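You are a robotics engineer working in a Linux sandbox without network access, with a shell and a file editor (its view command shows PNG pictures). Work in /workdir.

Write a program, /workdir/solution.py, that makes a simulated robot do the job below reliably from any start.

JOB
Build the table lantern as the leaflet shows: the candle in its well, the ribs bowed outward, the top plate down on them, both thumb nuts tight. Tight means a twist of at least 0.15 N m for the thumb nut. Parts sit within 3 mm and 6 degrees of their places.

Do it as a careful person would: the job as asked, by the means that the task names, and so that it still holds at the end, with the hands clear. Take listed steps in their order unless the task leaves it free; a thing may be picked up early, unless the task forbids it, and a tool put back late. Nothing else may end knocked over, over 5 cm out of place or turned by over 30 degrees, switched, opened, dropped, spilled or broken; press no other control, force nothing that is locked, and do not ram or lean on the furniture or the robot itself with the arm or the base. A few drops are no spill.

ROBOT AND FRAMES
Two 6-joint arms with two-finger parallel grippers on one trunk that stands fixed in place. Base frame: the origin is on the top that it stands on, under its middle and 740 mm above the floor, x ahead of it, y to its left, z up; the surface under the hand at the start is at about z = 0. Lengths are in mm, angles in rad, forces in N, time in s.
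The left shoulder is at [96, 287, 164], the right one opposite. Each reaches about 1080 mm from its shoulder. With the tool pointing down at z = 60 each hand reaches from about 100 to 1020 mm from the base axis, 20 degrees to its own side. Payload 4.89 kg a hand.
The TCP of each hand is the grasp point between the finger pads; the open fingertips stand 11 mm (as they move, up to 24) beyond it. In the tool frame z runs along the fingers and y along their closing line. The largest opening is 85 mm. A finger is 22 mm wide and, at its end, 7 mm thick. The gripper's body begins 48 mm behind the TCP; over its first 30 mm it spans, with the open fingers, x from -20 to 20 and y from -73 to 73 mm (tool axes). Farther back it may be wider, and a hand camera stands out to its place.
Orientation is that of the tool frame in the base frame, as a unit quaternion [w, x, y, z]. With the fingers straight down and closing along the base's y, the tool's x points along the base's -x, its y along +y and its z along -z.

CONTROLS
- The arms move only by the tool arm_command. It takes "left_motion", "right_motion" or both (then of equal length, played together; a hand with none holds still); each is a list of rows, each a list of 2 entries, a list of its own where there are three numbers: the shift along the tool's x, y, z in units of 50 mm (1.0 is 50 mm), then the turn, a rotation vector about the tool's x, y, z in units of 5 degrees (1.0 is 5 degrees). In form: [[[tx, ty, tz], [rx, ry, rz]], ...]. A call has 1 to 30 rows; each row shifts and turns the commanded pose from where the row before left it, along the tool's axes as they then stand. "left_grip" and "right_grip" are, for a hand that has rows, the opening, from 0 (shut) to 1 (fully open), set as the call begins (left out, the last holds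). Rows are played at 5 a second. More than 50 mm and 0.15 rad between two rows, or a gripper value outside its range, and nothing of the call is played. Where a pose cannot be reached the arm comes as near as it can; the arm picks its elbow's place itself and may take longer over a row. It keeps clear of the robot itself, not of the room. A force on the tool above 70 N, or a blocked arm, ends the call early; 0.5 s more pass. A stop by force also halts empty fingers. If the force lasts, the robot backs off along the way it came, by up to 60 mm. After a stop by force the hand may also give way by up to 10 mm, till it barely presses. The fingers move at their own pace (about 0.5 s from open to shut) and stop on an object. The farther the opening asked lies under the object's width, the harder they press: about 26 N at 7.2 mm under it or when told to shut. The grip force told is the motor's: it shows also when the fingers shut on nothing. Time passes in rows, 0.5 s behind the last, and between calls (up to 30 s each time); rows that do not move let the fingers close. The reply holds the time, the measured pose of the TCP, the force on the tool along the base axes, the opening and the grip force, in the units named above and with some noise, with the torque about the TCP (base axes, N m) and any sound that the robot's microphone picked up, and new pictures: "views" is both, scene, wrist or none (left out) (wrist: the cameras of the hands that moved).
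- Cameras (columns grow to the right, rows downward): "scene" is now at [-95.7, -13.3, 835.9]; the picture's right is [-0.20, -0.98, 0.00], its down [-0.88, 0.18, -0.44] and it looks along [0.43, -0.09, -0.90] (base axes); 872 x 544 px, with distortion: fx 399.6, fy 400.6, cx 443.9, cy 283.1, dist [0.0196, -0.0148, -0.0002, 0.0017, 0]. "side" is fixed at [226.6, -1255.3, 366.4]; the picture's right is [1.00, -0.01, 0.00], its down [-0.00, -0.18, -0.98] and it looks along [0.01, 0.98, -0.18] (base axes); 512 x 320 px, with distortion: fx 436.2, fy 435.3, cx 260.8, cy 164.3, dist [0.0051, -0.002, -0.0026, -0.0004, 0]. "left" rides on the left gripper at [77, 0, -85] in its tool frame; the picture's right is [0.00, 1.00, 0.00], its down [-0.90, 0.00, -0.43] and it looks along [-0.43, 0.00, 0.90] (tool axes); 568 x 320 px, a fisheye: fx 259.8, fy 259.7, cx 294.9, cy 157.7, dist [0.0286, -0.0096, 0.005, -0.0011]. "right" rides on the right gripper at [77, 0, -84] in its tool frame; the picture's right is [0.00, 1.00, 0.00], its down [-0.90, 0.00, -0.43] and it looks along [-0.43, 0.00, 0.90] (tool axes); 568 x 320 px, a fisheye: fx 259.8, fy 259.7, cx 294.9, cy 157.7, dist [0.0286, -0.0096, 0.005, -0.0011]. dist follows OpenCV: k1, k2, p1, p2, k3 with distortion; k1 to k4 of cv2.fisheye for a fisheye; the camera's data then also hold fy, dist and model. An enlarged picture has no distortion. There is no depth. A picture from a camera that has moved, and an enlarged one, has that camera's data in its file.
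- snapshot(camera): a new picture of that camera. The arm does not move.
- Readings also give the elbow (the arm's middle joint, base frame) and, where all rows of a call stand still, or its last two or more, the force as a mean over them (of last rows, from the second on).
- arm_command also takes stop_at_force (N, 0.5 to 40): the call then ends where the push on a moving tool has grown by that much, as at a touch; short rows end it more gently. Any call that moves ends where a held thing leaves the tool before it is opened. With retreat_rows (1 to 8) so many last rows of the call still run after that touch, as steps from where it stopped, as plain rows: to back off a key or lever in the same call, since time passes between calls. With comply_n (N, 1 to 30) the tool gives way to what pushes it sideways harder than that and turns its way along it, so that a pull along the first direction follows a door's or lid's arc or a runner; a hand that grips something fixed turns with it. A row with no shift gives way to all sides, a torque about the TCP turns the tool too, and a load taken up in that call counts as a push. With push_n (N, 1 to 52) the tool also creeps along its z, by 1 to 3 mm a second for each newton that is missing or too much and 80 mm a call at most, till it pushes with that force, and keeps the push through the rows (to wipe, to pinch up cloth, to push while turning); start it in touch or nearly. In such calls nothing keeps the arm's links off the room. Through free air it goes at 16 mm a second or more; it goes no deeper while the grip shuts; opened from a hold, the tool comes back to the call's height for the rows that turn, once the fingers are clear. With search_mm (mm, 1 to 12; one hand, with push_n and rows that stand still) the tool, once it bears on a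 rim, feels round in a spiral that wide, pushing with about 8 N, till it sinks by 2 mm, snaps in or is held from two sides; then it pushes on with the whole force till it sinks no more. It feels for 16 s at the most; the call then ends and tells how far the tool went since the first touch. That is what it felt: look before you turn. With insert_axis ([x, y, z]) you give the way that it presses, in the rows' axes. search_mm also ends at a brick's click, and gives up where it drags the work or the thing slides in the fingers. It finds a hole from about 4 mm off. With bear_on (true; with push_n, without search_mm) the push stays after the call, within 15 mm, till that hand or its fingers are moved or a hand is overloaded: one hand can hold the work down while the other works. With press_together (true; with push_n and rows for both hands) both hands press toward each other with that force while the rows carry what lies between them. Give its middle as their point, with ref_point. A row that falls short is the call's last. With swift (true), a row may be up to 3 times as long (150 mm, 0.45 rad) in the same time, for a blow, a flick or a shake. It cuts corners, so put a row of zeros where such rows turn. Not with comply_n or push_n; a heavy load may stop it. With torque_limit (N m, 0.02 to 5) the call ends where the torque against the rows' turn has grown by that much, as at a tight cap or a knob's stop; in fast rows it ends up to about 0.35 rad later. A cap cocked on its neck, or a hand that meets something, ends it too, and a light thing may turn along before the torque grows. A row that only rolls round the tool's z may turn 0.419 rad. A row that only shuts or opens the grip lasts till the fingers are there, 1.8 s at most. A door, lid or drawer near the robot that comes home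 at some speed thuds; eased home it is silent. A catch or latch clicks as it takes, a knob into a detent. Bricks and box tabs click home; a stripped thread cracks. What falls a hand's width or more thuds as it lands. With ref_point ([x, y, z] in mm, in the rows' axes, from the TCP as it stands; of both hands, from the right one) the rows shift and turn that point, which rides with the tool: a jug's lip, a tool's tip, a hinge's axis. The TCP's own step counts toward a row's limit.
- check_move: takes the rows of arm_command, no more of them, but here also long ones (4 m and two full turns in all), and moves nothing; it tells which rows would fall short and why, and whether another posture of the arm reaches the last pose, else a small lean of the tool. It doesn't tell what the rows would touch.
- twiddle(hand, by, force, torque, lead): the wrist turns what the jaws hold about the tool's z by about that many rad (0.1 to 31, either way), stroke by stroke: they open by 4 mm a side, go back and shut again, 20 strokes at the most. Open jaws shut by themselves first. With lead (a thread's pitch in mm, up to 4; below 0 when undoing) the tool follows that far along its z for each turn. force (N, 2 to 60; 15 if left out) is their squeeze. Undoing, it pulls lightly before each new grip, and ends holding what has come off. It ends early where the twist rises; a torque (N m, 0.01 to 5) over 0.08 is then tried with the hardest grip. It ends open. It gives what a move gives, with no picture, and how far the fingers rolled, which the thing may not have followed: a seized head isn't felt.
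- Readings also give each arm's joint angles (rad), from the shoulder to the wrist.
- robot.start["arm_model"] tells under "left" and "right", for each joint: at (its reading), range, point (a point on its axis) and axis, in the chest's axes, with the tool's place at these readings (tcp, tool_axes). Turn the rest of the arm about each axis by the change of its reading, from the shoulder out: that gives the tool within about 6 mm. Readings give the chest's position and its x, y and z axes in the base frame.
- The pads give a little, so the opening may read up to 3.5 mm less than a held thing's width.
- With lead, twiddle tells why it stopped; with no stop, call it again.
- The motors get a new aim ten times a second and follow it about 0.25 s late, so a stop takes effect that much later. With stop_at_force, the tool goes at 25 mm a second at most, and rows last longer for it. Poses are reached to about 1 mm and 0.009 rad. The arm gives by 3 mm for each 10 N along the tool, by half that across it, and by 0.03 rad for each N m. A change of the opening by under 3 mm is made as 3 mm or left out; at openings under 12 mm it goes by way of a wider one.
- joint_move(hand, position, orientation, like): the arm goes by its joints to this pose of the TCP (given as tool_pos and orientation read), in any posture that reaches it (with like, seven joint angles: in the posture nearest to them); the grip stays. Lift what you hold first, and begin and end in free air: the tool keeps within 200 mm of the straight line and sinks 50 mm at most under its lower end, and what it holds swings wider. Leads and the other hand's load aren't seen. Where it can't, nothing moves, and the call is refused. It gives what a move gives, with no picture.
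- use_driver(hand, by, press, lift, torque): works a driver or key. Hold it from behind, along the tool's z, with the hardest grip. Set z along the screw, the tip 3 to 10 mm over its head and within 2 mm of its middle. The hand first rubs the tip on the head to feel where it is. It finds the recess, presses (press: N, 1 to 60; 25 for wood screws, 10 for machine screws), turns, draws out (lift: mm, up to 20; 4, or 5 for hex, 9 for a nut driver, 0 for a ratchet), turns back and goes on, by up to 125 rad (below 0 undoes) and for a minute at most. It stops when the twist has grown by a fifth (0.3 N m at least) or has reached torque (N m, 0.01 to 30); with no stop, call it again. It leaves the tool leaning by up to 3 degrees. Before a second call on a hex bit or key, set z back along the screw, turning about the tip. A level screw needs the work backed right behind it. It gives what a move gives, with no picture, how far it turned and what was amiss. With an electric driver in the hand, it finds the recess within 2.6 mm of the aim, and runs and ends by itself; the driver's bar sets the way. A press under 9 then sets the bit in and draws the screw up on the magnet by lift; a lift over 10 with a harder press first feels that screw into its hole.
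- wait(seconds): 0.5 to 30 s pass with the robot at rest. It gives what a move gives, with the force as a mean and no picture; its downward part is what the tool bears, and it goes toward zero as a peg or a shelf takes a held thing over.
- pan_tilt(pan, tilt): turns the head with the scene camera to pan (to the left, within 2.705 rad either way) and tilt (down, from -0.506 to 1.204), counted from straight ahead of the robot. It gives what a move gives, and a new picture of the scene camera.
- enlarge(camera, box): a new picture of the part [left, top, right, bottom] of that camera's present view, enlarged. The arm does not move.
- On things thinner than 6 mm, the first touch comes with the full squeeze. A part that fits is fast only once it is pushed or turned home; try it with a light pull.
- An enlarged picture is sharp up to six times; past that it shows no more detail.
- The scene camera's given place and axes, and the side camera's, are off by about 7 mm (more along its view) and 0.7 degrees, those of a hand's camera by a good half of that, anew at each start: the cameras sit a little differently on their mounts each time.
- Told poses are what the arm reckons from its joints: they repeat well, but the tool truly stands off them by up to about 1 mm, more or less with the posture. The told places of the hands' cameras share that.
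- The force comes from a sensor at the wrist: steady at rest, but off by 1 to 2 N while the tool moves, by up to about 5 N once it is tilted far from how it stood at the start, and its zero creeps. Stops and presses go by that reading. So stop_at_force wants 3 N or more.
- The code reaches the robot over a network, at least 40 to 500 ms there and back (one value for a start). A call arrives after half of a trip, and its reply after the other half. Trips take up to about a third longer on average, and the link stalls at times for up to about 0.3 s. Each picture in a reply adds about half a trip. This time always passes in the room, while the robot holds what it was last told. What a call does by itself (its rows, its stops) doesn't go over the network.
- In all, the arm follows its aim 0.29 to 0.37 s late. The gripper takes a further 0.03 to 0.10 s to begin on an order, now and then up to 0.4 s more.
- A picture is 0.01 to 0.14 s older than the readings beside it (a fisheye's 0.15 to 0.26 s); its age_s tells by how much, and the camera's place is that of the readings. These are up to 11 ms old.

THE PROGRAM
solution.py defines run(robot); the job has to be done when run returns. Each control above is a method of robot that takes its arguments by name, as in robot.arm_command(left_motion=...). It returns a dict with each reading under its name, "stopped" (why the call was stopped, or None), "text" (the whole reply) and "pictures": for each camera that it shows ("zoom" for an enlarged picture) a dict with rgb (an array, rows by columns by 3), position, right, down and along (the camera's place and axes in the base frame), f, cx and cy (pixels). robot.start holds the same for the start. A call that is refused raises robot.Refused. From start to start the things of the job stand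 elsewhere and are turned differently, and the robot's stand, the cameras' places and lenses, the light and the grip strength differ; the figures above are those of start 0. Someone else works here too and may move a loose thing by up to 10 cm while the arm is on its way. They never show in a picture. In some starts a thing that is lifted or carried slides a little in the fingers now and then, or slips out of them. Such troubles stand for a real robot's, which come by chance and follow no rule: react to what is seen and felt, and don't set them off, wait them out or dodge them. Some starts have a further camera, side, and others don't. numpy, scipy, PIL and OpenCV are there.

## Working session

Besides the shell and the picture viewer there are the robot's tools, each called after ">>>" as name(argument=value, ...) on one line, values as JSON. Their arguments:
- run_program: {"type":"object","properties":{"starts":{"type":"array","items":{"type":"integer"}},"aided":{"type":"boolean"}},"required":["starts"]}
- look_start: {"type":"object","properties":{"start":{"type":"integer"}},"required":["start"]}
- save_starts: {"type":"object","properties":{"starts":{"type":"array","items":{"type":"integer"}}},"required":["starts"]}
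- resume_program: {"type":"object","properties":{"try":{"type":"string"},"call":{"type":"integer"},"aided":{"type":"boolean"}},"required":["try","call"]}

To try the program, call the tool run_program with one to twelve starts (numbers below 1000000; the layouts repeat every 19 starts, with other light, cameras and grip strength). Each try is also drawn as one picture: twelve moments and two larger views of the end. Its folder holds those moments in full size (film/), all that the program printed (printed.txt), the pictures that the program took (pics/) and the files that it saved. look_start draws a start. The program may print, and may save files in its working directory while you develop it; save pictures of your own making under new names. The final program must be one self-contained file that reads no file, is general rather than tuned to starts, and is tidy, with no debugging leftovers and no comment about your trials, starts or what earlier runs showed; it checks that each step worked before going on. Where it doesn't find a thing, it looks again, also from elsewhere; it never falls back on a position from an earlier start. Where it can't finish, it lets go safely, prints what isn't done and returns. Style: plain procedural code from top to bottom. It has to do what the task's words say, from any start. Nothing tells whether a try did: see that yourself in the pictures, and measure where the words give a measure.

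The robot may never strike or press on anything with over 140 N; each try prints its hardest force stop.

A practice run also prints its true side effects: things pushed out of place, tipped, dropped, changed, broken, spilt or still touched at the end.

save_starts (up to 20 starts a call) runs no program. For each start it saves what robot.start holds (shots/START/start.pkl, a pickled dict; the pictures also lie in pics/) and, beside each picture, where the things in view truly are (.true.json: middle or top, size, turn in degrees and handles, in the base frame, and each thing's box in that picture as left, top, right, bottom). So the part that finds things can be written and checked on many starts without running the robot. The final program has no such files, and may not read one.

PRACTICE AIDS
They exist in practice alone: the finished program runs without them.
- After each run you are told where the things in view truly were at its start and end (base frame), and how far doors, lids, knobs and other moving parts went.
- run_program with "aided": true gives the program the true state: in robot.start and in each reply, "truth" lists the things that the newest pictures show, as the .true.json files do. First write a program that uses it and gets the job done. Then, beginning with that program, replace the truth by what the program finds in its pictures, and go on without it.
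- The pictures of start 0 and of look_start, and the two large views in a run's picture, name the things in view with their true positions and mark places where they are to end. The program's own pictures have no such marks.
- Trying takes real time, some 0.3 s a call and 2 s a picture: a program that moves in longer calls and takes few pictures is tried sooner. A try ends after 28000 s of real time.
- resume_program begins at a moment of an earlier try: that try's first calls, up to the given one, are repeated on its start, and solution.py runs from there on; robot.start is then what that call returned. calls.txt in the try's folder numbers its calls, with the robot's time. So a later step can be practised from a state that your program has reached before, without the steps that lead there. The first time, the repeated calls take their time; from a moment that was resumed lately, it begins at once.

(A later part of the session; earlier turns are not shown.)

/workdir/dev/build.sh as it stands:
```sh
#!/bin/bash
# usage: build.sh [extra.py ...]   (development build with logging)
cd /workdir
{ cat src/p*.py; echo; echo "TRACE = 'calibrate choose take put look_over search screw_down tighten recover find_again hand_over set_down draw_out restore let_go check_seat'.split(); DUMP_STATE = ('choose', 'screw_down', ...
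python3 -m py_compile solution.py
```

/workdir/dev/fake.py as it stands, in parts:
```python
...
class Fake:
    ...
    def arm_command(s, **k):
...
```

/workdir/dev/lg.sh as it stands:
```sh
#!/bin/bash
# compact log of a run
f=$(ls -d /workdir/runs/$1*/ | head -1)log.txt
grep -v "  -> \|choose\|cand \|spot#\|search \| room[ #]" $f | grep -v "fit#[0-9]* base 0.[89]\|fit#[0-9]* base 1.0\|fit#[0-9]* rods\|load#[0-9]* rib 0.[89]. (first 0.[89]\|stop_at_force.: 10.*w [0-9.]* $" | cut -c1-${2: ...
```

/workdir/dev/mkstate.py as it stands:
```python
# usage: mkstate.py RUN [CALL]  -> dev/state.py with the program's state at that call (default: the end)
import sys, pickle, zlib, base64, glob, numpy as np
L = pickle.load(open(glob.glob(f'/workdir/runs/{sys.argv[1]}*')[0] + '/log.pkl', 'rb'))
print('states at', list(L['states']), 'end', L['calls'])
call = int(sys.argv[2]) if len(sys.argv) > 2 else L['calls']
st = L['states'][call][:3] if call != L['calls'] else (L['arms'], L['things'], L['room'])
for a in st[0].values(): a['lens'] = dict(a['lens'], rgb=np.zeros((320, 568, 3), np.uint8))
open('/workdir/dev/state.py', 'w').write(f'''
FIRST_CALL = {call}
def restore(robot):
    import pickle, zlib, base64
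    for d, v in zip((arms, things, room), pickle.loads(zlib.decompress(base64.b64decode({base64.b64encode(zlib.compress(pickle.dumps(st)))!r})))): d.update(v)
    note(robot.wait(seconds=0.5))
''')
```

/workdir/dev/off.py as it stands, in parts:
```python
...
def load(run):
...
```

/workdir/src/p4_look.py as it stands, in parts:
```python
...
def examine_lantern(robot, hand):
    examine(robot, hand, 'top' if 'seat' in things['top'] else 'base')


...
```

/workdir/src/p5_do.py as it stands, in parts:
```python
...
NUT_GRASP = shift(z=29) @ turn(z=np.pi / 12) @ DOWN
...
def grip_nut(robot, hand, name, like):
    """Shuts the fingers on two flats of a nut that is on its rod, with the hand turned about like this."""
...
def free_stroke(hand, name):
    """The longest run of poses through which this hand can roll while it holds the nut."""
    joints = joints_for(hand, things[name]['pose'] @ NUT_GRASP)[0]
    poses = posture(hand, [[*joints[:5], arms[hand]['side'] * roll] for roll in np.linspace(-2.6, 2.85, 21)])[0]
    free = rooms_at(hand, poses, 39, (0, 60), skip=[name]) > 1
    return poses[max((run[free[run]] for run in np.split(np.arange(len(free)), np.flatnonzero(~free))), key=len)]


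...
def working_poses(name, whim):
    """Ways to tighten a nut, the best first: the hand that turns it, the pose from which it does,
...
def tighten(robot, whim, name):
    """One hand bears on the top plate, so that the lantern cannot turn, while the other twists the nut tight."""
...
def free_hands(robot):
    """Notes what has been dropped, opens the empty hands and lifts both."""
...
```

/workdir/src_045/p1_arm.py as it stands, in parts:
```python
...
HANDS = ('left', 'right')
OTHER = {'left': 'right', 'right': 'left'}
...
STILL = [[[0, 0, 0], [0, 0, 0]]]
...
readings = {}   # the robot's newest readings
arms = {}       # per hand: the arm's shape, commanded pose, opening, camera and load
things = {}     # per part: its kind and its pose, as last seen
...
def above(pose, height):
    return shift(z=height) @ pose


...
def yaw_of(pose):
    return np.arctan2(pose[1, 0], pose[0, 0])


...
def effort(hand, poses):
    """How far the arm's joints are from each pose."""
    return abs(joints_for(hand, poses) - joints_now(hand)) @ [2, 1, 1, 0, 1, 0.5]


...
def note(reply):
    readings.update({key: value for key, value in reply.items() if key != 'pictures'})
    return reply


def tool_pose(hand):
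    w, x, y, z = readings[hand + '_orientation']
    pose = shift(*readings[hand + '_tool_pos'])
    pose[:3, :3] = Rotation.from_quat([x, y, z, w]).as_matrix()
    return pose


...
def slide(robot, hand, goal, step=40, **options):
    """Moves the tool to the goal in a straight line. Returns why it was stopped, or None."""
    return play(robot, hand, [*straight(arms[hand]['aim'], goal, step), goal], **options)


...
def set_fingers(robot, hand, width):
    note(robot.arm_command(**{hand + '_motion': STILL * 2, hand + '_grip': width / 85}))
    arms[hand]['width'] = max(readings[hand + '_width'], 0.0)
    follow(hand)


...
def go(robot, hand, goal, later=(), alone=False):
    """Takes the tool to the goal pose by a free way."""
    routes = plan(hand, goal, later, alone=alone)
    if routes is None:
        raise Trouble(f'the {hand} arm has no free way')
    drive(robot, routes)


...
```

View /workdir/tmp/a.png

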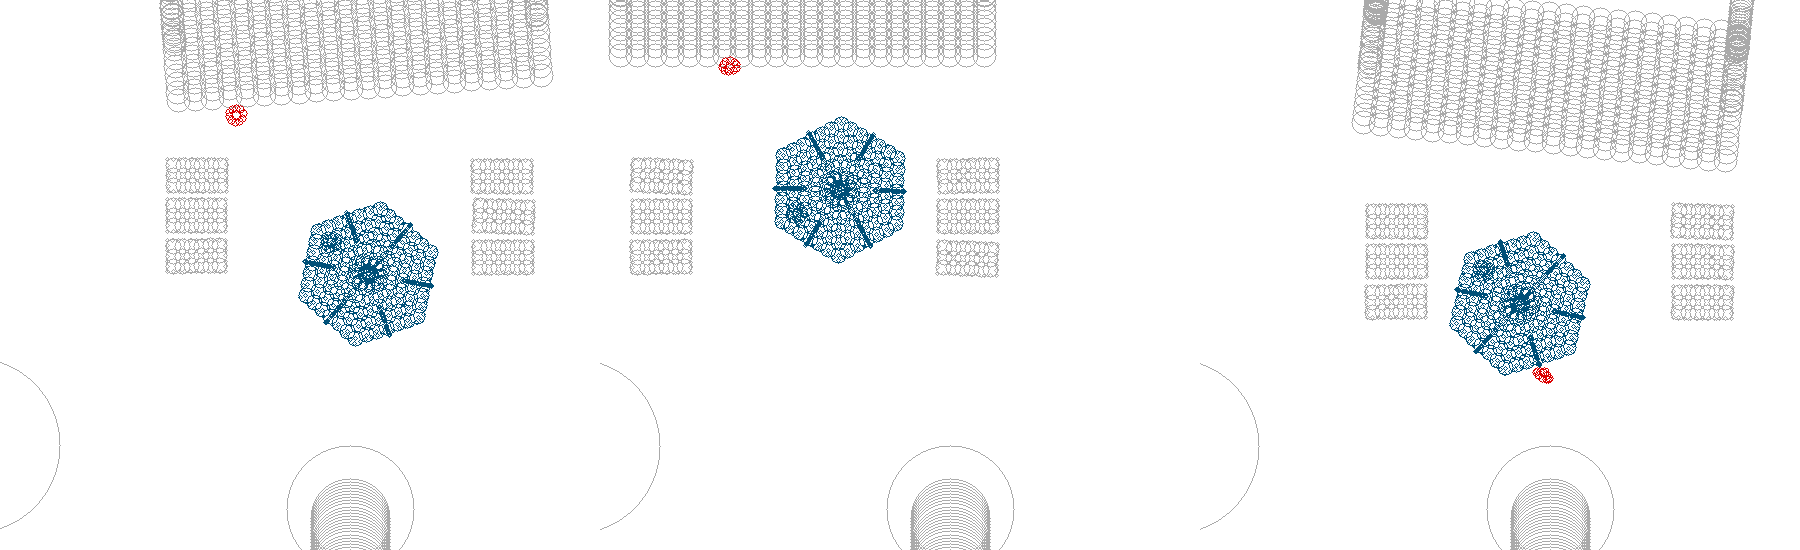

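```bash
cd /workdir && dev/lg.sh 046_start161 150 | sed -n '1,/does not go home/p' | grep -v "look_over\|let_go\|recover\|find_again\|sift" | tail -62 | head -50;  echo; dev/lg.sh 046_start168 150 | sed -n '/rib 4 has slipped/,/no room to take the rib 4/p' | grep -v "look_over\|let_go\|recover\|find_again\|sift" | head -24
```

```text
 368  893   made out#78 rib 3 0.83 (312.3 170.3 138.1|90.1 t0.0) axis [-0. -0. -1.]
 368  893 take  right rib 3 (15.9 -0.0 36.6|0.0 t0.0)
 372  929  fit#79 rib 0.37 (313.9 176.7 138.0|92.7 t0.1) [6.36 1.61 0.03] [ 0.07  0.01 -2.63]
 372  929  fit#80 rib 0.42 (314.1 176.8 138.0|92.8 t0.1) [0.11 0.14 0.01] [ 0.07  0.   -0.08]
 372  929  TROUBLE the rib 3 is not where it was
 387  966   made out#81 rib 3 0.83 (312.4 170.7 138.4|90.2 t0.0) axis [-0.  0. -1.]
 387  966 take  left rib 3 (19.2 0.0 32.2|-0.0 t22.9)
 391 1002  fit#82 rib 0.24 (314.1 175.7 138.4|94.5 t0.0) [4.99 1.68 0.05] [ 0.03  0.01 -4.27]
 391 1002  fit#83 rib 0.17 (313.8 177.8 138.4|95.8 t0.0) [ 2.11 -0.07  0.03] [ 0.02  0.   -1.29]
 391 1002  TROUBLE the rib 3 is not where it was
 408 1042   made out#84 rib 3 0.79 (312.3 170.7 138.4|90.1 t0.0) axis [-0.  0. -1.]
 408 1042 take  left rib 3 (10.3 0.0 32.2|0.0 t22.9)
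 412 1074  fit#85 rib 0.49 (314.7 170.3 138.4|93.9 t0.0) [-0.47  2.45 -0.01] [ 0.03  0.   -3.81]
 412 1074  fit#86 rib 0.51 (314.8 170.3 138.4|94.1 t0.1) [-0.01  0.06 -0.01] [ 0.04  0.   -0.23]
 416 1080   load#87 rib 0.60 (first 0.49) (312.8 169.5 136.7|93.8 t0.9) [-0.67 -0.05  1.71] [0.74 0.55 0.05] 
 418 1085 hand_over  left
 420 1093   load#88 rib 0.72 (first 0.71) (378.7 -130.3 223.4|-91.3 t79.1) [ 0.01 -0.14 -0.01] [-0.13 -0.01  0.22] 
 423 1101  fit#89 rib 0.52 (378.2 -129.8 223.5|-90.5 t79.0) [-0.22 -0.55 -0.54] [-0.76 -0.04  0.14]
 423 1101  fit#90 rib 0.50 (378.2 -130.1 223.6|-90.6 t79.0) [-0.07  0.01  0.3 ] [ 0.01 -0.04 -0.01]
 430 1110   load#91 rib 0.55 (first 0.55) (378.3 -129.9 223.3|-90.8 t79.0) [0.14 0.38 0.05] [ 0.36 -0.02  0.09] 
 430 1110 put  right (-0.0 -48.0 18.0|-90.0 t0.0)
 433 1120   load#92 rib 0.70 (first 0.66) (260.2 8.9 76.8|-42.2 t0.1) [ 0.26 -0.11 -0.08] [-0.06 -0.11 -0.08] 
 436 1124   load#94 rib 0.69 (first 0.64) (253.0 1.7 37.3|-42.2 t0.1) [ 0.    0.01 -0.07] [ 0.01 -0.01 -0.07] 
 439 1127   load#96 rib 0.69 (first 0.60) (252.0 1.9 36.9|-42.6 t0.3) [-1.25  0.14  5.26] [ 0.06  0.17 -0.35] SLID
 443 1134  play right {'stop_at_force': 6} (269.4 -13.0 123.4|137.7 t0.8) short [-0.32  0.07 12.51] F [-0.7, -1.8, 0.1] w 6.0 stopped in row 10 (right
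 444 1134   load#97 rib 0.72 (first 0.70) (253.6 0.4 23.0|-42.6 t0.4) [-0.01 -0.43  0.05] [-0.27  0.03  0.01] 
 446 1138   load#98 rib 0.72 (first 0.70) (253.4 0.3 49.3|-42.6 t0.4) [ 0.03  0.17 -0.02] [ 0.1  -0.01 -0.  ] 
 449 1140   load#100 rib 0.68 (first 0.67) (252.5 1.1 38.2|-42.1 t0.7) [-0.05 -0.01 -0.04] [-0.02  0.03  0.  ] 
 452 1143   load#102 rib 0.67 (first 0.67) (252.8 1.3 31.8|-42.1 t0.7) [-0.01  0.01  0.  ] [ 0.01  0.02 -0.02] 
 453 1147  play right {'stop_at_force': 6} (268.7 -12.5 123.5|138.3 t1.0) short [ 0.3  -0.17 12.62] F [-0.9, -2.2, 0.1] w 6.0 stopped in row 10 (right
 454 1147   load#103 rib 0.72 (first 0.71) (252.7 1.5 23.1|-42.0 t0.7) [ 0.02 -0.41  0.01] [-0.26  0.01  0.02] 
 456 1151   load#104 rib 0.71 (first 0.70) (252.5 1.3 49.9|-42.1 t0.9) [-0.42  0.15  0.03] [ 0.1   0.19 -0.01] 
 459 1154   load#106 rib 0.71 (first 0.70) (254.1 -0.2 37.8|-42.1 t0.2) [-0.56  0.1   0.07] [0.05 0.26 0.02] 
 462 1156   load#108 rib 0.71 (first 0.69) (255.1 -1.1 30.9|-42.0 t0.6) [ 0.24 -0.01 -0.03] [-0.01 -0.09  0.03] 
 464 1162  play right {'stop_at_force': 6} (269.7 -12.6 123.7|138.3 t0.6) short [-0.27  0.17 12.34] F [0.0, -1.9, -0.7] w 6.0 stopped in row 10 (right
 465 1162   load#109 rib 0.72 (first 0.71) (254.7 -0.3 23.3|-42.0 t0.5) [-0.19 -0.31  0.44] [-0.18  0.19  0.04] 
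 467 1165   load#110 rib 0.73 (first 0.71) (255.0 -0.1 50.2|-42.0 t0.4) [-0.01  0.15 -0.01] [ 0.09  0.02 -0.03] 
 470 1168   load#112 rib 0.73 (first 0.72) (252.9 1.4 38.0|-42.0 t0.4) [ 0.01  0.07 -0.03] [0.04 0.   0.02] 
 473 1170   load#114 rib 0.72 (first 0.71) (252.9 1.1 31.6|-41.9 t0.4) [-0.04 -0.04  0.04] [-0.01  0.04  0.04] 
 478 1179  play right {'stop_at_force': 6} (267.5 -10.3 123.8|138.3 t0.6) short [ 0.13 -0.57 13.49] F [-0.9, -2.2, -0.5] w 6.0 stopped in row 10 (righ
 479 1179   load#115 rib 0.72 (first 0.70) (252.2 2.2 23.7|-41.9 t0.4) [-0.39 -0.27  0.27] [-0.16  0.23  0.02] 
 481 1182   load#116 rib 0.72 (first 0.72) (252.0 3.3 49.4|-41.9 t0.4) [-0.05  0.    0.02] [0.   0.03 0.06] 
 484 1185   load#118 rib 0.69 (first 0.68) (254.5 2.0 37.6|-41.8 t0.5) [-0.02 -0.01 -0.  ] [-0.01  0.01  0.07] 
 487 1188   load#120 rib 0.70 (first 0.70) (254.5 2.0 30.9|-41.7 t0.4) [-0.02  0.04 -0.  ] [0.02 0.01 0.04] 
 488 1191  play right {'stop_at_force': 6} (269.4 -10.5 129.0|138.3 t0.9) short [-0.05  0.57 18.72] F [-0.7, -2.2, -0.4] w 6.0 stopped in row 5 (right
 489 1191   load#121 rib 0.69 (first 0.69) (254.7 1.9 28.8|-41.7 t0.4) [-0.04 -0.13  0.05] [-0.08  0.03  0.04] 
 491 1195   load#122 rib 0.72 (first 0.71) (254.2 1.9 49.3|-41.7 t0.4) [ 0.    0.05 -0.01] [ 0.03 -0.    0.03] 
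 494 1198   load#124 rib 0.72 (first 0.72) (252.9 -1.4 37.4|-41.7 t0.4) [ 0.05  0.24 -0.01] [ 0.13 -0.01 -0.05] 
 497 1200   load#126 rib 0.71 (first 0.71) (252.9 -1.1 31.9|-41.8 t0.4) [-0.03  0.11  0.  ] [ 0.07  0.02 -0.06] 
 499 1205  play right {'stop_at_force': 6} (266.5 -13.5 129.1|138.3 t0.9) short [-0.65 -0.5  18.9 ] F [-0.7, -2.4, -0.3] w 6.0 stopped in row 5 (right

 444  980  TROUBLE the rib 4 has slipped out of the fingers
 459 1020   made out#108 rib 4 0.48 (337.0 112.2 71.6|-65.2 t66.1) axis [-0.07 -0.91 -0.41]
 459 1020 take  left rib 4 (23.8 -0.0 110.0|-180.0 t88.5)
 462 1042  fit#109 rib 0.74 (336.9 112.1 71.6|-65.1 t66.1) [0.02 0.14 0.1 ] [ 0.11  0.02 -0.05]
 469 1053 set_down  left
 471 1062  play left {'stop_at_force': 5} (121.7 143.7 33.0|89.7 t1.4) short [ 1.79 -0.47 35.38] F [0.8, -1.1, 0.7] w 5.9 stopped in row 24 (left hand
 474 1067 take  left rib 4 (18.9 -0.0 19.4|-0.0 t67.2)
 477 1074  fit#111 rib 0.91 (121.9 255.8 13.1|-78.0 t89.9) [ 0.02  0.48 -1.72] [ 0.13 -0.    0.  ]
 481 1080   load#112 rib 0.40 (first 0.28) (122.1 256.6 28.1|-84.9 t89.7) [14.99 -0.08 -0.79] [-0.05 -0.25 -0.07] 
 483 1084 hand_over  left
 485 1094   load#113 rib 0.57 (first 0.42) (228.4 -81.8 64.1|89.9 t33.9) [-3.33 -0.07 -6.24] [-0.13 -0.29  0.08] SLID
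 488 1100  fit#114 rib 0.29 (227.5 -88.4 64.0|89.7 t33.9) [-5.53  0.85  3.6 ] [-0.09 -0.03 -0.13]
 488 1100  fit#115 rib 0.41 (228.8 -95.2 64.0|88.8 t33.9) [-5.69 -1.3   3.77] [-0.49  0.01 -0.71]
 488 1100  TROUBLE the rib 4 is not where it was
 492 1107 hand_over  left
 494 1116   load#116 rib 0.55 (first 0.53) (229.6 -82.1 71.2|89.8 t33.9) [0.   0.02 0.  ] [ 0.02 -0.   -0.01] 
 497 1120  fit#117 rib 0.12 (228.8 -83.4 71.2|90.1 t33.9) [-1.06  0.82  0.69] [ 0.13 -0.    0.19]
 497 1120  fit#118 rib 0.27 (229.9 -88.8 71.1|89.0 t33.9) [-4.58 -1.17  2.97] [-0.58 -0.03 -0.85]
 497 1120  TROUBLE the rib 4 is not where it was
 500 1126 hand_over  left
 503 1138   load#119 rib 0.59 (first 0.40) (294.3 -159.4 70.7|119.7 t34.5) [ 0.28 -0.01 -1.24] [ 0.02 -0.51  0.06] 
 506 1143  fit#120 rib 0.19 (294.9 -159.0 70.7|118.7 t34.5) [ 0.08 -0.72 -0.05] [-0.6  -0.01 -0.89]
 506 1143  fit#121 rib 0.20 (295.0 -159.3 70.7|118.8 t34.5) [-0.33  0.02  0.22] [ 0.05 -0.    0.07]
 506 1143  TROUBLE the rib 4 is not where it was
```

```bash
cd /workdir && grep -B14 -m1 "TROUBLE the rib 3 is not" runs/046_start161/log.txt | cut -c1-170; grep "made out.*rib 3\|TROUBLE the rib 3\|take .* rib 3" runs/046_start161/log.txt | cut -c1-130 | head -12; grep -B6 -A3 "did not get there" runs/046_start161/log.txt | cut -c1-200; cat > dev/t27.py <<'E'
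import sys,pickle,glob,numpy as np,re
for run in sys.argv[1:]:
    L=pickle.load(open(f'/workdir/runs/{run}/log.pkl','rb')); log=open(f'/workdir/runs/{run}/log.txt').read().split('\n')
    marks={int(l.split()[0]):l for l in log if ' twiddle' in l or 'RECHECK' in l}
    first=min(marks)-6; print(run); last=None
    for c in sorted(set(L['truth'])|set(marks)):
        if c<first: continue
        if c in marks: print('   ',c,re.sub(r"\{.*rolled",'',marks[c])[9:45].strip())
        if c in L['truth']:
            t=L['truth'][c]; top=[x for x in t if x['name']=='top plate']; nuts=sorted([x for x in t if x['name']=='thumb nut'],key=lambda x:x['centre'][1])
            if top and len(nuts)==2:
                s=[(int((n['yaw']-top[0]['yaw'])%360)) for n in nuts]+[top[0]['yaw']]
                if s!=last: print(c,s); last=s
E
python3 dev/t27.py 046_start152 046_start153 046_start154 046_start158 046_start159 046_start171 046_start172
```

```text
 234  483   load#55 rib 0.90 (first 0.90) (170.3 18.8 38.2|-162.1 t0.4) [-0.06 -0.02 -0.01] [ 0.    0.02 -0.05] 
 235  483  fit#56 base 0.92 (217.7 33.4 0.0|48.1 t0.0) [ 0.04 -0.27 -0.12] [-0.02  0.   -0.03]
 237  484   load#57 rib 0.90 (first 0.90) (170.4 19.1 31.8|-162.1 t0.4) [-0.03 -0.02 -0.02] [-0.01  0.01 -0.01] 
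 241  491  play right {'stop_at_force': 6} (151.3 11.7 127.0|17.8 t2.4) short [-1.69  0.21  8.94] F [-0.3, -1.0, 0.0] w 6.0 stopped in row 13 (right hand): the force on t
 242  491   load#58 rib 0.93 (first 0.93) (171.8 18.4 18.3|-162.2 t0.1) [0.05 0.64 0.02] [ 0.4  -0.01 -0.01] 
 242  491 let_go  right
 245  495 check_seat  right rib 4
 246  495  fit#59 base 0.95 (217.9 33.3 0.2|48.1 t0.0) [ 0.04 -0.2   0.13] [-0.01 -0.01  0.01]
 247  495  fit#60 rib 0.86 (172.1 18.3 18.0|-162.2 t0.2) [-0.25  0.26 -0.25] [0.13 0.08 0.01]
 247  495 choose rib [(-41.6 -24.0 18.0|-150.0 t0.0) (-0.0 -48.0 18.0|-90.0 t0.0) (41.6 -24.0 18.0|-30.0 t0.0)] 0
 247  495  -> [right rib 3 (20.0 0.0 105.0|180.0 t0.0)]
 247  495 take  right rib 3 (20.0 0.0 105.0|180.0 t0.0)
 250  502  fit#61 rib 0.37 (311.1 170.2 18.1|84.3 t0.1) [-0.17 -1.35  0.11] [ 0.06  0.08 -5.42]
 250  502  fit#62 rib 0.37 (311.1 170.1 18.2|83.9 t0.1) [-0.05  0.    0.05] [ 0.02  0.04 -0.38]
 250  502  TROUBLE the rib 3 is not where it was
 247  495 take  right rib 3 (20.0 0.0 105.0|180.0 t0.0)
 250  502  TROUBLE the rib 3 is not where it was
 269  546   made out#63 rib 3 0.59 (312.4 170.7 138.9|90.1 t0.0) axis [-0.  0. -1.]
 269  546 take  left rib 3 (15.9 0.0 36.6|-0.0 t0.0)
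 272  574  TROUBLE the rib 3 is not where it was
 290  617   made out#66 rib 3 0.74 (312.3 170.6 137.8|90.2 t0.0) axis [-0. -0. -1.]
 290  617 take  left rib 3 (25.8 -0.0 45.1|180.0 t45.8)
 294  652  TROUBLE the rib 3 is not where it was
 310  691   made out#69 rib 3 0.71 (312.3 170.6 18.7|90.0 t0.0) axis [ 0. -0.  1.]
 310  691 take  left rib 3 (20.0 0.0 105.0|180.0 t0.0)
 314  711  TROUBLE the rib 3 is not where it was
 330  755   made out#72 rib 3 0.79 (312.5 170.5 138.2|90.1 t0.0) axis [-0.  0. -1.]
 897 1845 set_down  right
 899 1856  play right {'stop_at_force': 5} (474.8 329.8 25.1|-179.9 t43.7) short [ 0.39  1.78 40.04] F [-1.5, 0.2, 3.1] w 25.2 stopped in row 22 (right hand): the force on the tool changed by as much 
 899 1856  let_go  right
 902 1860 choose nut [24] 0
 902 1860  -> [left nut 2 (15.1 4.0 10.4|-165.0 t89.7)]
 902 1860 take  left nut 2 (15.1 4.0 10.4|-165.0 t89.7)
 907 1892  TROUBLE the left arm did not get there: None
 907 1892 recover 
 910 1898 choose nut [24] 1
 910 1898  -> [left nut 2 (15.1 4.0 10.4|-165.0 t89.7)]
046_start152
943 [309, 98, -154.0]
    949 twiddle : 0.122|strokes: 2|stopped
949 [310, 92, -155.0]
952 [309, 92, -155.0]
    966 twiddle : 0.733|strokes: 2|stopped
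966 [286, 92, -155.0]
969 [285, 92, -155.0]
    974 RECHECK
982 [286, 92, -155.0]
987 [285, 92, -155.0]
    988 twiddle : 0.454|strokes: 2|stopped
988 [285, 90, -155.0]
046_start153
822 [201, 277, 46.0]
    828 twiddle : 0.157|strokes: 2|stopped
828 [186, 277, 45.0]
831 [189, 280, 45.0]
    846 twiddle : 0.157|strokes: 2|stopped
846 [188, 270, 45.0]
849 [188, 269, 45.0]
    854 RECHECK
862 [188, 270, 45.0]
    867 twiddle : 0.262|strokes: 2|stopped
867 [184, 270, 43.0]
046_start154
673 [176, 278, -21.0]
    679 twiddle : 0.157|strokes: 2|stopped
679 [176, 270, -22.0]
    696 twiddle : 0.157|strokes: 2|stopped
696 [168, 272, -22.0]
699 [170, 274, -22.0]
    704 RECHECK
    720 twiddle : 0.105|strokes: 2|stopped
720 [170, 275, -22.0]
723 [169, 274, -22.0]
046_start158
691 [279, 300, 96.0]
696 [280, 300, 96.0]
    697 twiddle : 1.501|strokes: 2
697 [279, 285, 96.0]
703 [279, 286, 96.0]
    704 twiddle : 1.501|strokes: 3
704 [280, 286, 95.0]
706 [279, 285, 96.0]
708 [279, 286, 96.0]
711 [279, 287, 96.0]
    713 twiddle : 1.501|strokes: 2
713 [280, 286, 95.0]
717 [280, 287, 95.0]
718 [279, 286, 96.0]
719 [280, 287, 95.0]
    720 twiddle : 0.489|strokes: 2|stopped
723 [281, 287, 95.0]
734 [280, 287, 95.0]
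    737 twiddle : 0.768|strokes: 2|stopped
737 [272, 288, 95.0]
    745 RECHECK
    758 twiddle : 0.593|strokes: 2|stopped
758 [274, 290, 95.0]
046_start159
690 [14, 198, -34.0]
    696 twiddle : 0.611|strokes: 2|stopped
696 [14, 190, -34.0]
699 [16, 192, -34.0]
    713 twiddle : 0.14|strokes: 2|stopped:
713 [4, 195, -34.0]
716 [2, 194, -34.0]
    721 RECHECK
    735 twiddle : 0.628|strokes: 2|stopped
735 [2, 181, -34.0]
046_start171
618 [265, 322, -153.0]
    624 twiddle : 0.401|strokes: 2|stopped
624 [245, 319, -154.0]
    641 twiddle : 0.017|strokes: 2|stopped
641 [244, 319, -155.0]
644 [245, 319, -155.0]
    649 RECHECK
    663 twiddle : 0.087|strokes: 2|stopped
663 [244, 320, -157.0]
046_start172
598 [106, 2, 44.0]
    604 twiddle : 0.14|strokes: 2|stopped:
604 [96, 1, 44.0]
607 [100, 5, 44.0]
    621 twiddle : 0.14|strokes: 2|stopped:
621 [100, 0, 44.0]
624 [99, 0, 44.0]
    629 RECHECK
    645 twiddle : 0.14|strokes: 2|stopped:
645 [94, 0, 43.0]
```

```bash
cd /workdir && python3 dev/mkstate.py 046_start159 721 | tail -1 | cut -c1-300; cat > dev/x12.py <<'E'

def probe(robot, name):
    for hand in HANDS: set_fingers(robot, hand, 39)
    hand, grip, rest = working_poses(name, 0)[0]
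    other = OTHER[hand]
    set_fingers(robot, other, 0)
    go(robot, hand, above(grip, 60), [grip]); examine_lantern(robot, hand)
    go(robot, other, above(rest, 25), alone=True)
    slide(robot, other, above(rest, -8), 2, stop_at_force=5)
    slide(robot, other, above(arms[other]['aim'], -4), 1)
    grip_nut(robot, hand, name, grip)
    def step(deg):
        r = note(robot.arm_command(**{hand + '_motion': [[[0, 0, 0], [0, 0, deg / 5]]] + STILL * 3}, views='wrist'))
        t = r['truth']; nuts = sorted([x for x in t if x['name'] == 'thumb nut'], key=lambda x: x['centre'][1])
        return '%.0f:%.3f %s' % (np.degrees(yaw_of(tool_pose(hand))), r[hand + '_wrist_torque'][2], [int(x['yaw']) for x in nuts + [x for x in t if x['name'] == 'top plate']])
    print(name, readings[hand + '_gripper_force'], step(0), *[step(2) for _ in range(14)], sep=' | ')
    arms[hand]['aim'] = tool_pose(hand)
    set_fingers(robot, hand, 39); print('open', step(0))
    slide(robot, hand, above(arms[hand]['aim'], 60), 15); print('up', step(0))
    slide(robot, other, above(arms[other]['aim'], 30), 10); print('other up', step(0))
    robot.wait(seconds=20); print('later', step(0))
def run(robot):
    restore(robot)
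    probe(robot, 'nut 1'); probe(robot, 'nut 2'); probe(robot, 'nut 1')
E
dev/build.sh dev/state.py dev/x12.py
```

```text
states at [39, 52, 102, 108, 128, 133, 154, 171, 186, 200, 226, 253, 279, 305, 332, 357, 382, 411, 423, 439, 465, 477, 495, 512, 516, 520, 535, 561, 618, 682, 699, 721] end 743
```

>>> resume_program(try="046_start159", call=721, aided=true)

```text
start 159: the program ran to its end; ended at 1664 s after 109 calls; force stops 0; side effects: none; picture: runs/047_start159/film.png
truly, at the start (base frame, mm): lantern base middle [272.0, 78.0, 78.0], turned -34.0 degrees; electric candle middle [563.0, 390.0, 35.0], turned -177.0 degrees; lantern rib middle [320.0, 226.0, 75.0], turned 90.0 degrees; lantern rib middle [365.0, 226.0, 75.0], turned 90.0 degrees; lantern rib middle [410.0, 226.0, 75.0], turned 90.0 degrees; lantern rib middle [320.0, -127.0, 75.0], turned -90.0 degrees; lantern rib middle [365.0, -127.0, 75.0], turned -90.0 degrees; lantern rib middle [410.0, -127.0, 75.0], turned -90.0 degrees; top plate middle [464.0, -337.0, 24.0], turned -52.0 degrees; thumb nut middle [358.0, 322.0, 8.0], turned 111.0 degrees; thumb nut middle [420.0, 328.0, 8.0], turned 50.0 degrees; leaflet middle [605.0, 56.0, 133.0], turned -87.0 degrees; axle cap middle [390.0, -470.0, 9.0], turned -90.0 degrees
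truly, at the end (base frame, mm): lantern base middle [275.0, 81.0, 78.0], turned -36.0 degrees; electric candle middle [275.0, 81.0, 41.0], turned 126.0 degrees; lantern rib middle [307.0, 125.0, 75.0], turned 54.0 degrees; lantern rib middle [253.0, 131.0, 75.0], turned 114.0 degrees; lantern rib middle [329.0, 76.0, 75.0], turned -6.0 degrees; lantern rib middle [243.0, 37.0, 75.0], turned -126.0 degrees; lantern rib middle [221.0, 87.0, 75.0], turned 174.0 degrees; lantern rib middle [297.0, 31.0, 75.0], turned -66.0 degrees; top plate middle [275.0, 81.0, 162.0], turned -36.0 degrees; thumb nut middle [231.0, 113.0, 151.0], turned 144.0 degrees; thumb nut middle [318.0, 49.0, 151.0], turned -36.0 degrees; leaflet middle [605.0, 56.0, 133.0], turned -87.0 degrees
nut 1 | 24.2 | -126:0.080 [-32, 160, -34] | -128:0.050 [-32, 158, -34] | -129:0.060 [-32, 156, -34] | -131:0.070 [-32, 154, -34] | -133:0.070 [-32, 152, -34] | -135:0.060 [-32, 150, -34] | -138:0.100 [-32, 148, -34] | -139:0.260 [-32, 147, -35] | -141:0.270 [-32, 147, -35] | -143:0.260 [-32, 147, -35] | -145:0.240 [-32, 147, -35] | -147:0.230 [-32, 147, -35] | -149:0.230 [-32, 147, -35] | -151:0.200 [-32, 147, -35] | -153:0.190 [-32, 147, -35]
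open -154:0.030 [-32, 147, -35]
up -154:0.020 [-32, 147, -35]
other up -154:0.020 [-33, 147, -35]
later -154:0.010 [-33, 147, -35]
nut 2 | 24.0 | -17:0.010 [-33, 147, -35] | -20:0.050 [-35, 146, -35] | -21:0.220 [-35, 146, -35] | -23:0.280 [-35, 146, -35] | -25:0.270 [-35, 146, -35] | -27:0.250 [-35, 146, -35] | -29:0.260 [-35, 146, -35] | -31:0.200 [-35, 146, -35] | -33:0.210 [-36, 146, -35] | -35:0.190 [-36, 146, -36] | -37:0.180 [-36, 146, -36] | -39:0.130 [-36, 146, -36] | -41:0.130 [-36, 146, -35] | -43:0.110 [-36, 146, -35] | -45:0.080 [-36, 146, -36]
open -45:0.040 [-36, 146, -36]
up -45:0.030 [-36, 146, -36]
other up -45:0.030 [-36, 146, -35]
later -45:0.020 [-36, 146, -35]
nut 1 | 23.9 | -140:0.060 [-35, 145, -35] | -141:0.160 [-35, 145, -36] | -143:0.240 [-36, 144, -36] | -145:0.280 [-36, 144, -36] | -147:0.250 [-36, 144, -36] | -149:0.250 [-36, 144, -36] | -151:0.210 [-36, 144, -36] | -153:0.230 [-36, 144, -36] | -155:0.190 [-36, 144, -36] | -157:0.200 [-36, 144, -36] | -159:0.130 [-36, 144, -36] | -161:0.070 [-36, 144, -36] | -163:0.070 [-36, 144, -36] | -166:0.060 [-36, 144, -36] | -167:0.050 [-36, 144, -36]
open -167:0.040 [-36, 144, -36]
up -167:0.020 [-36, 144, -36]
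other up -167:0.020 [-36, 144, -36]
later -167:0.020 [-36, 144, -36]
```

```bash
cd /workdir && cat > dev/x12.py <<'E'

def probe(robot, name, *runs):
    for hand in HANDS: set_fingers(robot, hand, 39)
    hand, grip, rest = working_poses(name, 0)[0]
    other = OTHER[hand]
    set_fingers(robot, other, 0)
    go(robot, hand, above(grip, 60), [grip]); examine_lantern(robot, hand)
    go(robot, other, above(rest, 25), alone=True)
    slide(robot, other, above(rest, -8), 2, stop_at_force=5)
    slide(robot, other, above(arms[other]['aim'], -4), 1)
    def step(deg):
        r = note(robot.arm_command(**{hand + '_motion': [[[0, 0, 0], [0, 0, deg / 5]]] + STILL * 3}, views='wrist'))
        t = r['truth']; nuts = sorted([x for x in t if x['name'] == 'thumb nut'], key=lambda x: x['centre'][1])
        return '%.0f:%.2f %s' % (np.degrees(yaw_of(tool_pose(hand))), r[hand + '_wrist_torque'][2], ','.join('%d' % x['yaw'] for x in nuts + [x for x in t if x['name'] == 'top plate']))
    for deg, count in runs:
        print(name, 'before', step(0), end=' ')
        grip_nut(robot, hand, name, grip)
        print(deg, step(0), *[step(deg) for _ in range(count)], sep=' | ')
        arms[hand]['aim'] = tool_pose(hand)
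        set_fingers(robot, hand, 39)
        slide(robot, hand, above(arms[hand]['aim'], 60), 15)
    slide(robot, other, above(arms[other]['aim'], 30), 10); print('other up', step(0))
def run(robot):
    restore(robot)
    probe(robot, 'nut 1', (-1.5, 6), (2, 18), (-1.5, 6), (2, 12)); probe(robot, 'nut 2', (-1.5, 6), (2, 10))
E
dev/build.sh dev/state.py dev/x12.py
```

```text
(no output)
```

>>> resume_program(try="046_start159", call=721, aided=true)

```text
start 159: the program ran to its end; ended at 1625 s after 124 calls; force stops 0; side effects: none; picture: runs/048_start159/film.png
truly, at the start (base frame, mm): lantern base middle [272.0, 78.0, 78.0], turned -34.0 degrees; electric candle middle [563.0, 390.0, 35.0], turned -177.0 degrees; lantern rib middle [320.0, 226.0, 75.0], turned 90.0 degrees; lantern rib middle [365.0, 226.0, 75.0], turned 90.0 degrees; lantern rib middle [410.0, 226.0, 75.0], turned 90.0 degrees; lantern rib middle [320.0, -127.0, 75.0], turned -90.0 degrees; lantern rib middle [365.0, -127.0, 75.0], turned -90.0 degrees; lantern rib middle [410.0, -127.0, 75.0], turned -90.0 degrees; top plate middle [464.0, -337.0, 24.0], turned -52.0 degrees; thumb nut middle [358.0, 322.0, 8.0], turned 111.0 degrees; thumb nut middle [420.0, 328.0, 8.0], turned 50.0 degrees; leaflet middle [605.0, 56.0, 133.0], turned -87.0 degrees; axle cap middle [390.0, -470.0, 9.0], turned -90.0 degrees
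truly, at the end (base frame, mm): lantern base middle [276.0, 80.0, 78.0], turned -34.0 degrees; electric candle middle [277.0, 80.0, 41.0], turned 128.0 degrees; lantern rib middle [307.0, 125.0, 75.0], turned 56.0 degrees; lantern rib middle [252.0, 129.0, 75.0], turned 116.0 degrees; lantern rib middle [331.0, 77.0, 75.0], turned -4.0 degrees; lantern rib middle [246.0, 35.0, 75.0], turned -124.0 degrees; lantern rib middle [222.0, 83.0, 75.0], turned 176.0 degrees; lantern rib middle [301.0, 31.0, 75.0], turned -64.0 degrees; top plate middle [276.0, 80.0, 162.0], turned -34.0 degrees; thumb nut middle [231.0, 110.0, 151.0], turned 146.0 degrees; thumb nut middle [321.0, 50.0, 151.0], turned -35.0 degrees; leaflet middle [605.0, 56.0, 133.0], turned -87.0 degrees
nut 1 before -121:0.02 -32,160,-34 -1.5 | -125:0.06 -32,160,-34 | -124:-0.01 -32,161,-34 | -122:0.01 -32,162,-34 | -121:0.01 -32,164,-34 | -119:0.01 -32,165,-34 | -118:0.01 -32,167,-34 | -116:0.00 -32,168,-34
nut 1 before -116:0.03 -32,168,-34 2 | -117:0.05 -32,168,-34 | -119:0.07 -32,167,-34 | -121:0.07 -32,165,-34 | -123:0.06 -32,163,-34 | -124:0.18 -32,161,-34 | -127:0.07 -32,161,-34 | -129:0.09 -32,159,-34 | -131:0.09 -32,157,-34 | -132:0.07 -32,155,-34 | -134:0.08 -32,153,-34 | -137:0.07 -32,151,-34 | -138:0.08 -33,149,-34 | -140:0.10 -33,147,-34 | -142:0.30 -33,147,-34 | -144:0.24 -33,147,-34 | -146:0.25 -33,147,-35 | -148:0.22 -33,147,-35 | -150:0.21 -33,147,-35 | -152:0.19 -33,147,-35
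nut 1 before -153:0.01 -33,147,-34 -1.5 | -109:-0.01 -33,147,-34 | -107:-0.03 -33,148,-34 | -106:-0.04 -33,149,-34 | -105:-0.14 -33,150,-34 | -103:-0.18 -32,150,-34 | -102:-0.21 -32,150,-34 | -100:-0.25 -32,150,-34
nut 1 before -100:0.00 -32,150,-34 2 | -135:0.04 -32,150,-34 | -136:0.11 -33,149,-34 | -138:0.18 -34,147,-34 | -140:0.25 -34,147,-34 | -142:0.32 -34,147,-34 | -144:0.27 -34,147,-34 | -146:0.26 -34,147,-34 | -148:0.23 -34,147,-34 | -150:0.19 -34,147,-34 | -152:0.21 -34,147,-34 | -154:0.16 -34,147,-34 | -156:0.14 -34,147,-34 | -158:0.10 -34,147,-34
other up -158:0.01 -34,146,-34
nut 2 before -3:0.03 -34,146,-34 -1.5 | 11:0.05 -34,146,-34 | 12:-0.07 -34,147,-34 | 13:-0.12 -33,147,-34 | 14:-0.14 -33,147,-34 | 16:-0.19 -33,147,-34 | 18:-0.17 -32,147,-34 | 19:-0.15 -32,147,-34
nut 2 before 19:0.03 -32,147,-34 2 | -16:0.02 -32,148,-34 | -18:0.14 -32,147,-34 | -20:0.16 -33,147,-34 | -22:0.22 -34,147,-34 | -24:0.35 -34,147,-34 | -26:0.27 -34,147,-34 | -28:0.27 -34,147,-34 | -30:0.19 -34,147,-34 | -32:0.21 -34,147,-34 | -34:0.22 -34,147,-34 | -36:0.15 -34,147,-34
other up -36:0.05 -35,146,-34
```

```bash
cd /workdir && python3 dev/mkstate.py 046_start159 682 >/dev/null; cat > dev/x13.py <<'E'

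def back_probe(robot, name, say=print):
    strokes = {hand: free_stroke(hand, name) for hand in HANDS}
    hand = max(HANDS, key=lambda hand: len(strokes[hand]) - effort(hand, things[name]['pose'] @ NUT_GRASP)[0])
    grip = strokes[hand][len(strokes[hand]) // 2]
    set_fingers(robot, hand, 39)
    go(robot, hand, above(grip, 60), [grip]); examine_lantern(robot, hand)
    def step(deg):
        r = note(robot.arm_command(**{hand + '_motion': [[[0, 0, 0], [0, 0, deg / 5]]] + STILL * 3}, views='wrist'))
        t = r['truth']; top = [x for x in t if x['name'] == 'top plate'][0]['yaw']
        nuts = sorted([x for x in t if x['name'] == 'thumb nut'], key=lambda x: np.hypot(*(x['centre'] - things[name]['pose'][:3, 3])[:2]))
        return (nuts[0]['yaw'] - top) % 360, top, r[hand + '_wrist_torque'][2]
    a = step(0)
    grip_nut(robot, hand, name, grip)
    s = [a] + [step(-3) for _ in range(4)]
    say('PROBE', name, 'rel', [int(x[0]) for x in s], 'top turned %d' % (s[-1][1] - a[1]), 'T', [round(x[2] - a[2], 2) for x in s[1:]])
    arms[hand]['aim'] = tool_pose(hand)
    set_fingers(robot, hand, 39)
    slide(robot, hand, above(arms[hand]['aim'], 60), 15)
E
cat > dev/x14.py <<'E'
def run(robot):
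    restore(robot)
    tighten(robot, 0, 'nut 1'); free_hands(robot); back_probe(robot, 'nut 1')
    tighten(robot, 0, 'nut 2'); free_hands(robot); back_probe(robot, 'nut 1'); back_probe(robot, 'nut 2')
    tighten(robot, 0, 'nut 1'); free_hands(robot); back_probe(robot, 'nut 1'); back_probe(robot, 'nut 2')
E
dev/build.sh dev/state.py dev/x13.py dev/x14.py
```

```text
(no output)
```

>>> resume_program(try="046_start159", call=682, aided=true)

```text
start 159: the program ran to its end; ended at 1585 s after 132 calls; force stops 0; side effects: none; picture: runs/049_start159/film.png
truly, at the start (base frame, mm): lantern base middle [272.0, 78.0, 78.0], turned -34.0 degrees; electric candle middle [563.0, 390.0, 35.0], turned -177.0 degrees; lantern rib middle [320.0, 226.0, 75.0], turned 90.0 degrees; lantern rib middle [365.0, 226.0, 75.0], turned 90.0 degrees; lantern rib middle [410.0, 226.0, 75.0], turned 90.0 degrees; lantern rib middle [320.0, -127.0, 75.0], turned -90.0 degrees; lantern rib middle [365.0, -127.0, 75.0], turned -90.0 degrees; lantern rib middle [410.0, -127.0, 75.0], turned -90.0 degrees; top plate middle [464.0, -337.0, 24.0], turned -52.0 degrees; thumb nut middle [358.0, 322.0, 8.0], turned 111.0 degrees; thumb nut middle [420.0, 328.0, 8.0], turned 50.0 degrees; leaflet middle [605.0, 56.0, 133.0], turned -87.0 degrees; axle cap middle [390.0, -470.0, 9.0], turned -90.0 degrees
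truly, at the end (base frame, mm): lantern base middle [279.0, 89.0, 78.0], turned -21.0 degrees; electric candle middle [279.0, 89.0, 41.0], turned 141.0 degrees; lantern rib middle [299.0, 140.0, 75.0], turned 69.0 degrees; lantern rib middle [245.0, 131.0, 75.0], turned 129.0 degrees; lantern rib middle [333.0, 97.0, 75.0], turned 9.0 degrees; lantern rib middle [259.0, 38.0, 75.0], turned -111.0 degrees; lantern rib middle [225.0, 81.0, 75.0], turned -171.0 degrees; lantern rib middle [313.0, 46.0, 75.0], turned -51.0 degrees; top plate middle [279.0, 89.0, 162.0], turned -21.0 degrees; thumb nut middle [228.0, 109.0, 151.0], turned 162.0 degrees; thumb nut middle [329.0, 69.0, 151.0], turned 5.0 degrees; leaflet middle [605.0, 56.0, 133.0], turned -87.0 degrees
PROBE nut 1 rel [191, 194, 195, 196, 199] top turned 3 T [-0.09, -0.07, -0.1, -0.08]
PROBE nut 1 rel [200, 202, 205, 208, 211] top turned 1 T [-0.02, -0.03, -0.04, -0.03]
PROBE nut 2 rel [4, 6, 9, 12, 15] top turned 0 T [-0.02, -0.02, -0.02, -0.03]
PROBE nut 1 rel [181, 182, 183, 183, 183] top turned 9 T [-0.05, -0.06, -0.07, -0.07]
PROBE nut 2 rel [14, 17, 20, 23, 26] top turned 0 T [-0.01, -0.01, -0.03, -0.03]
```

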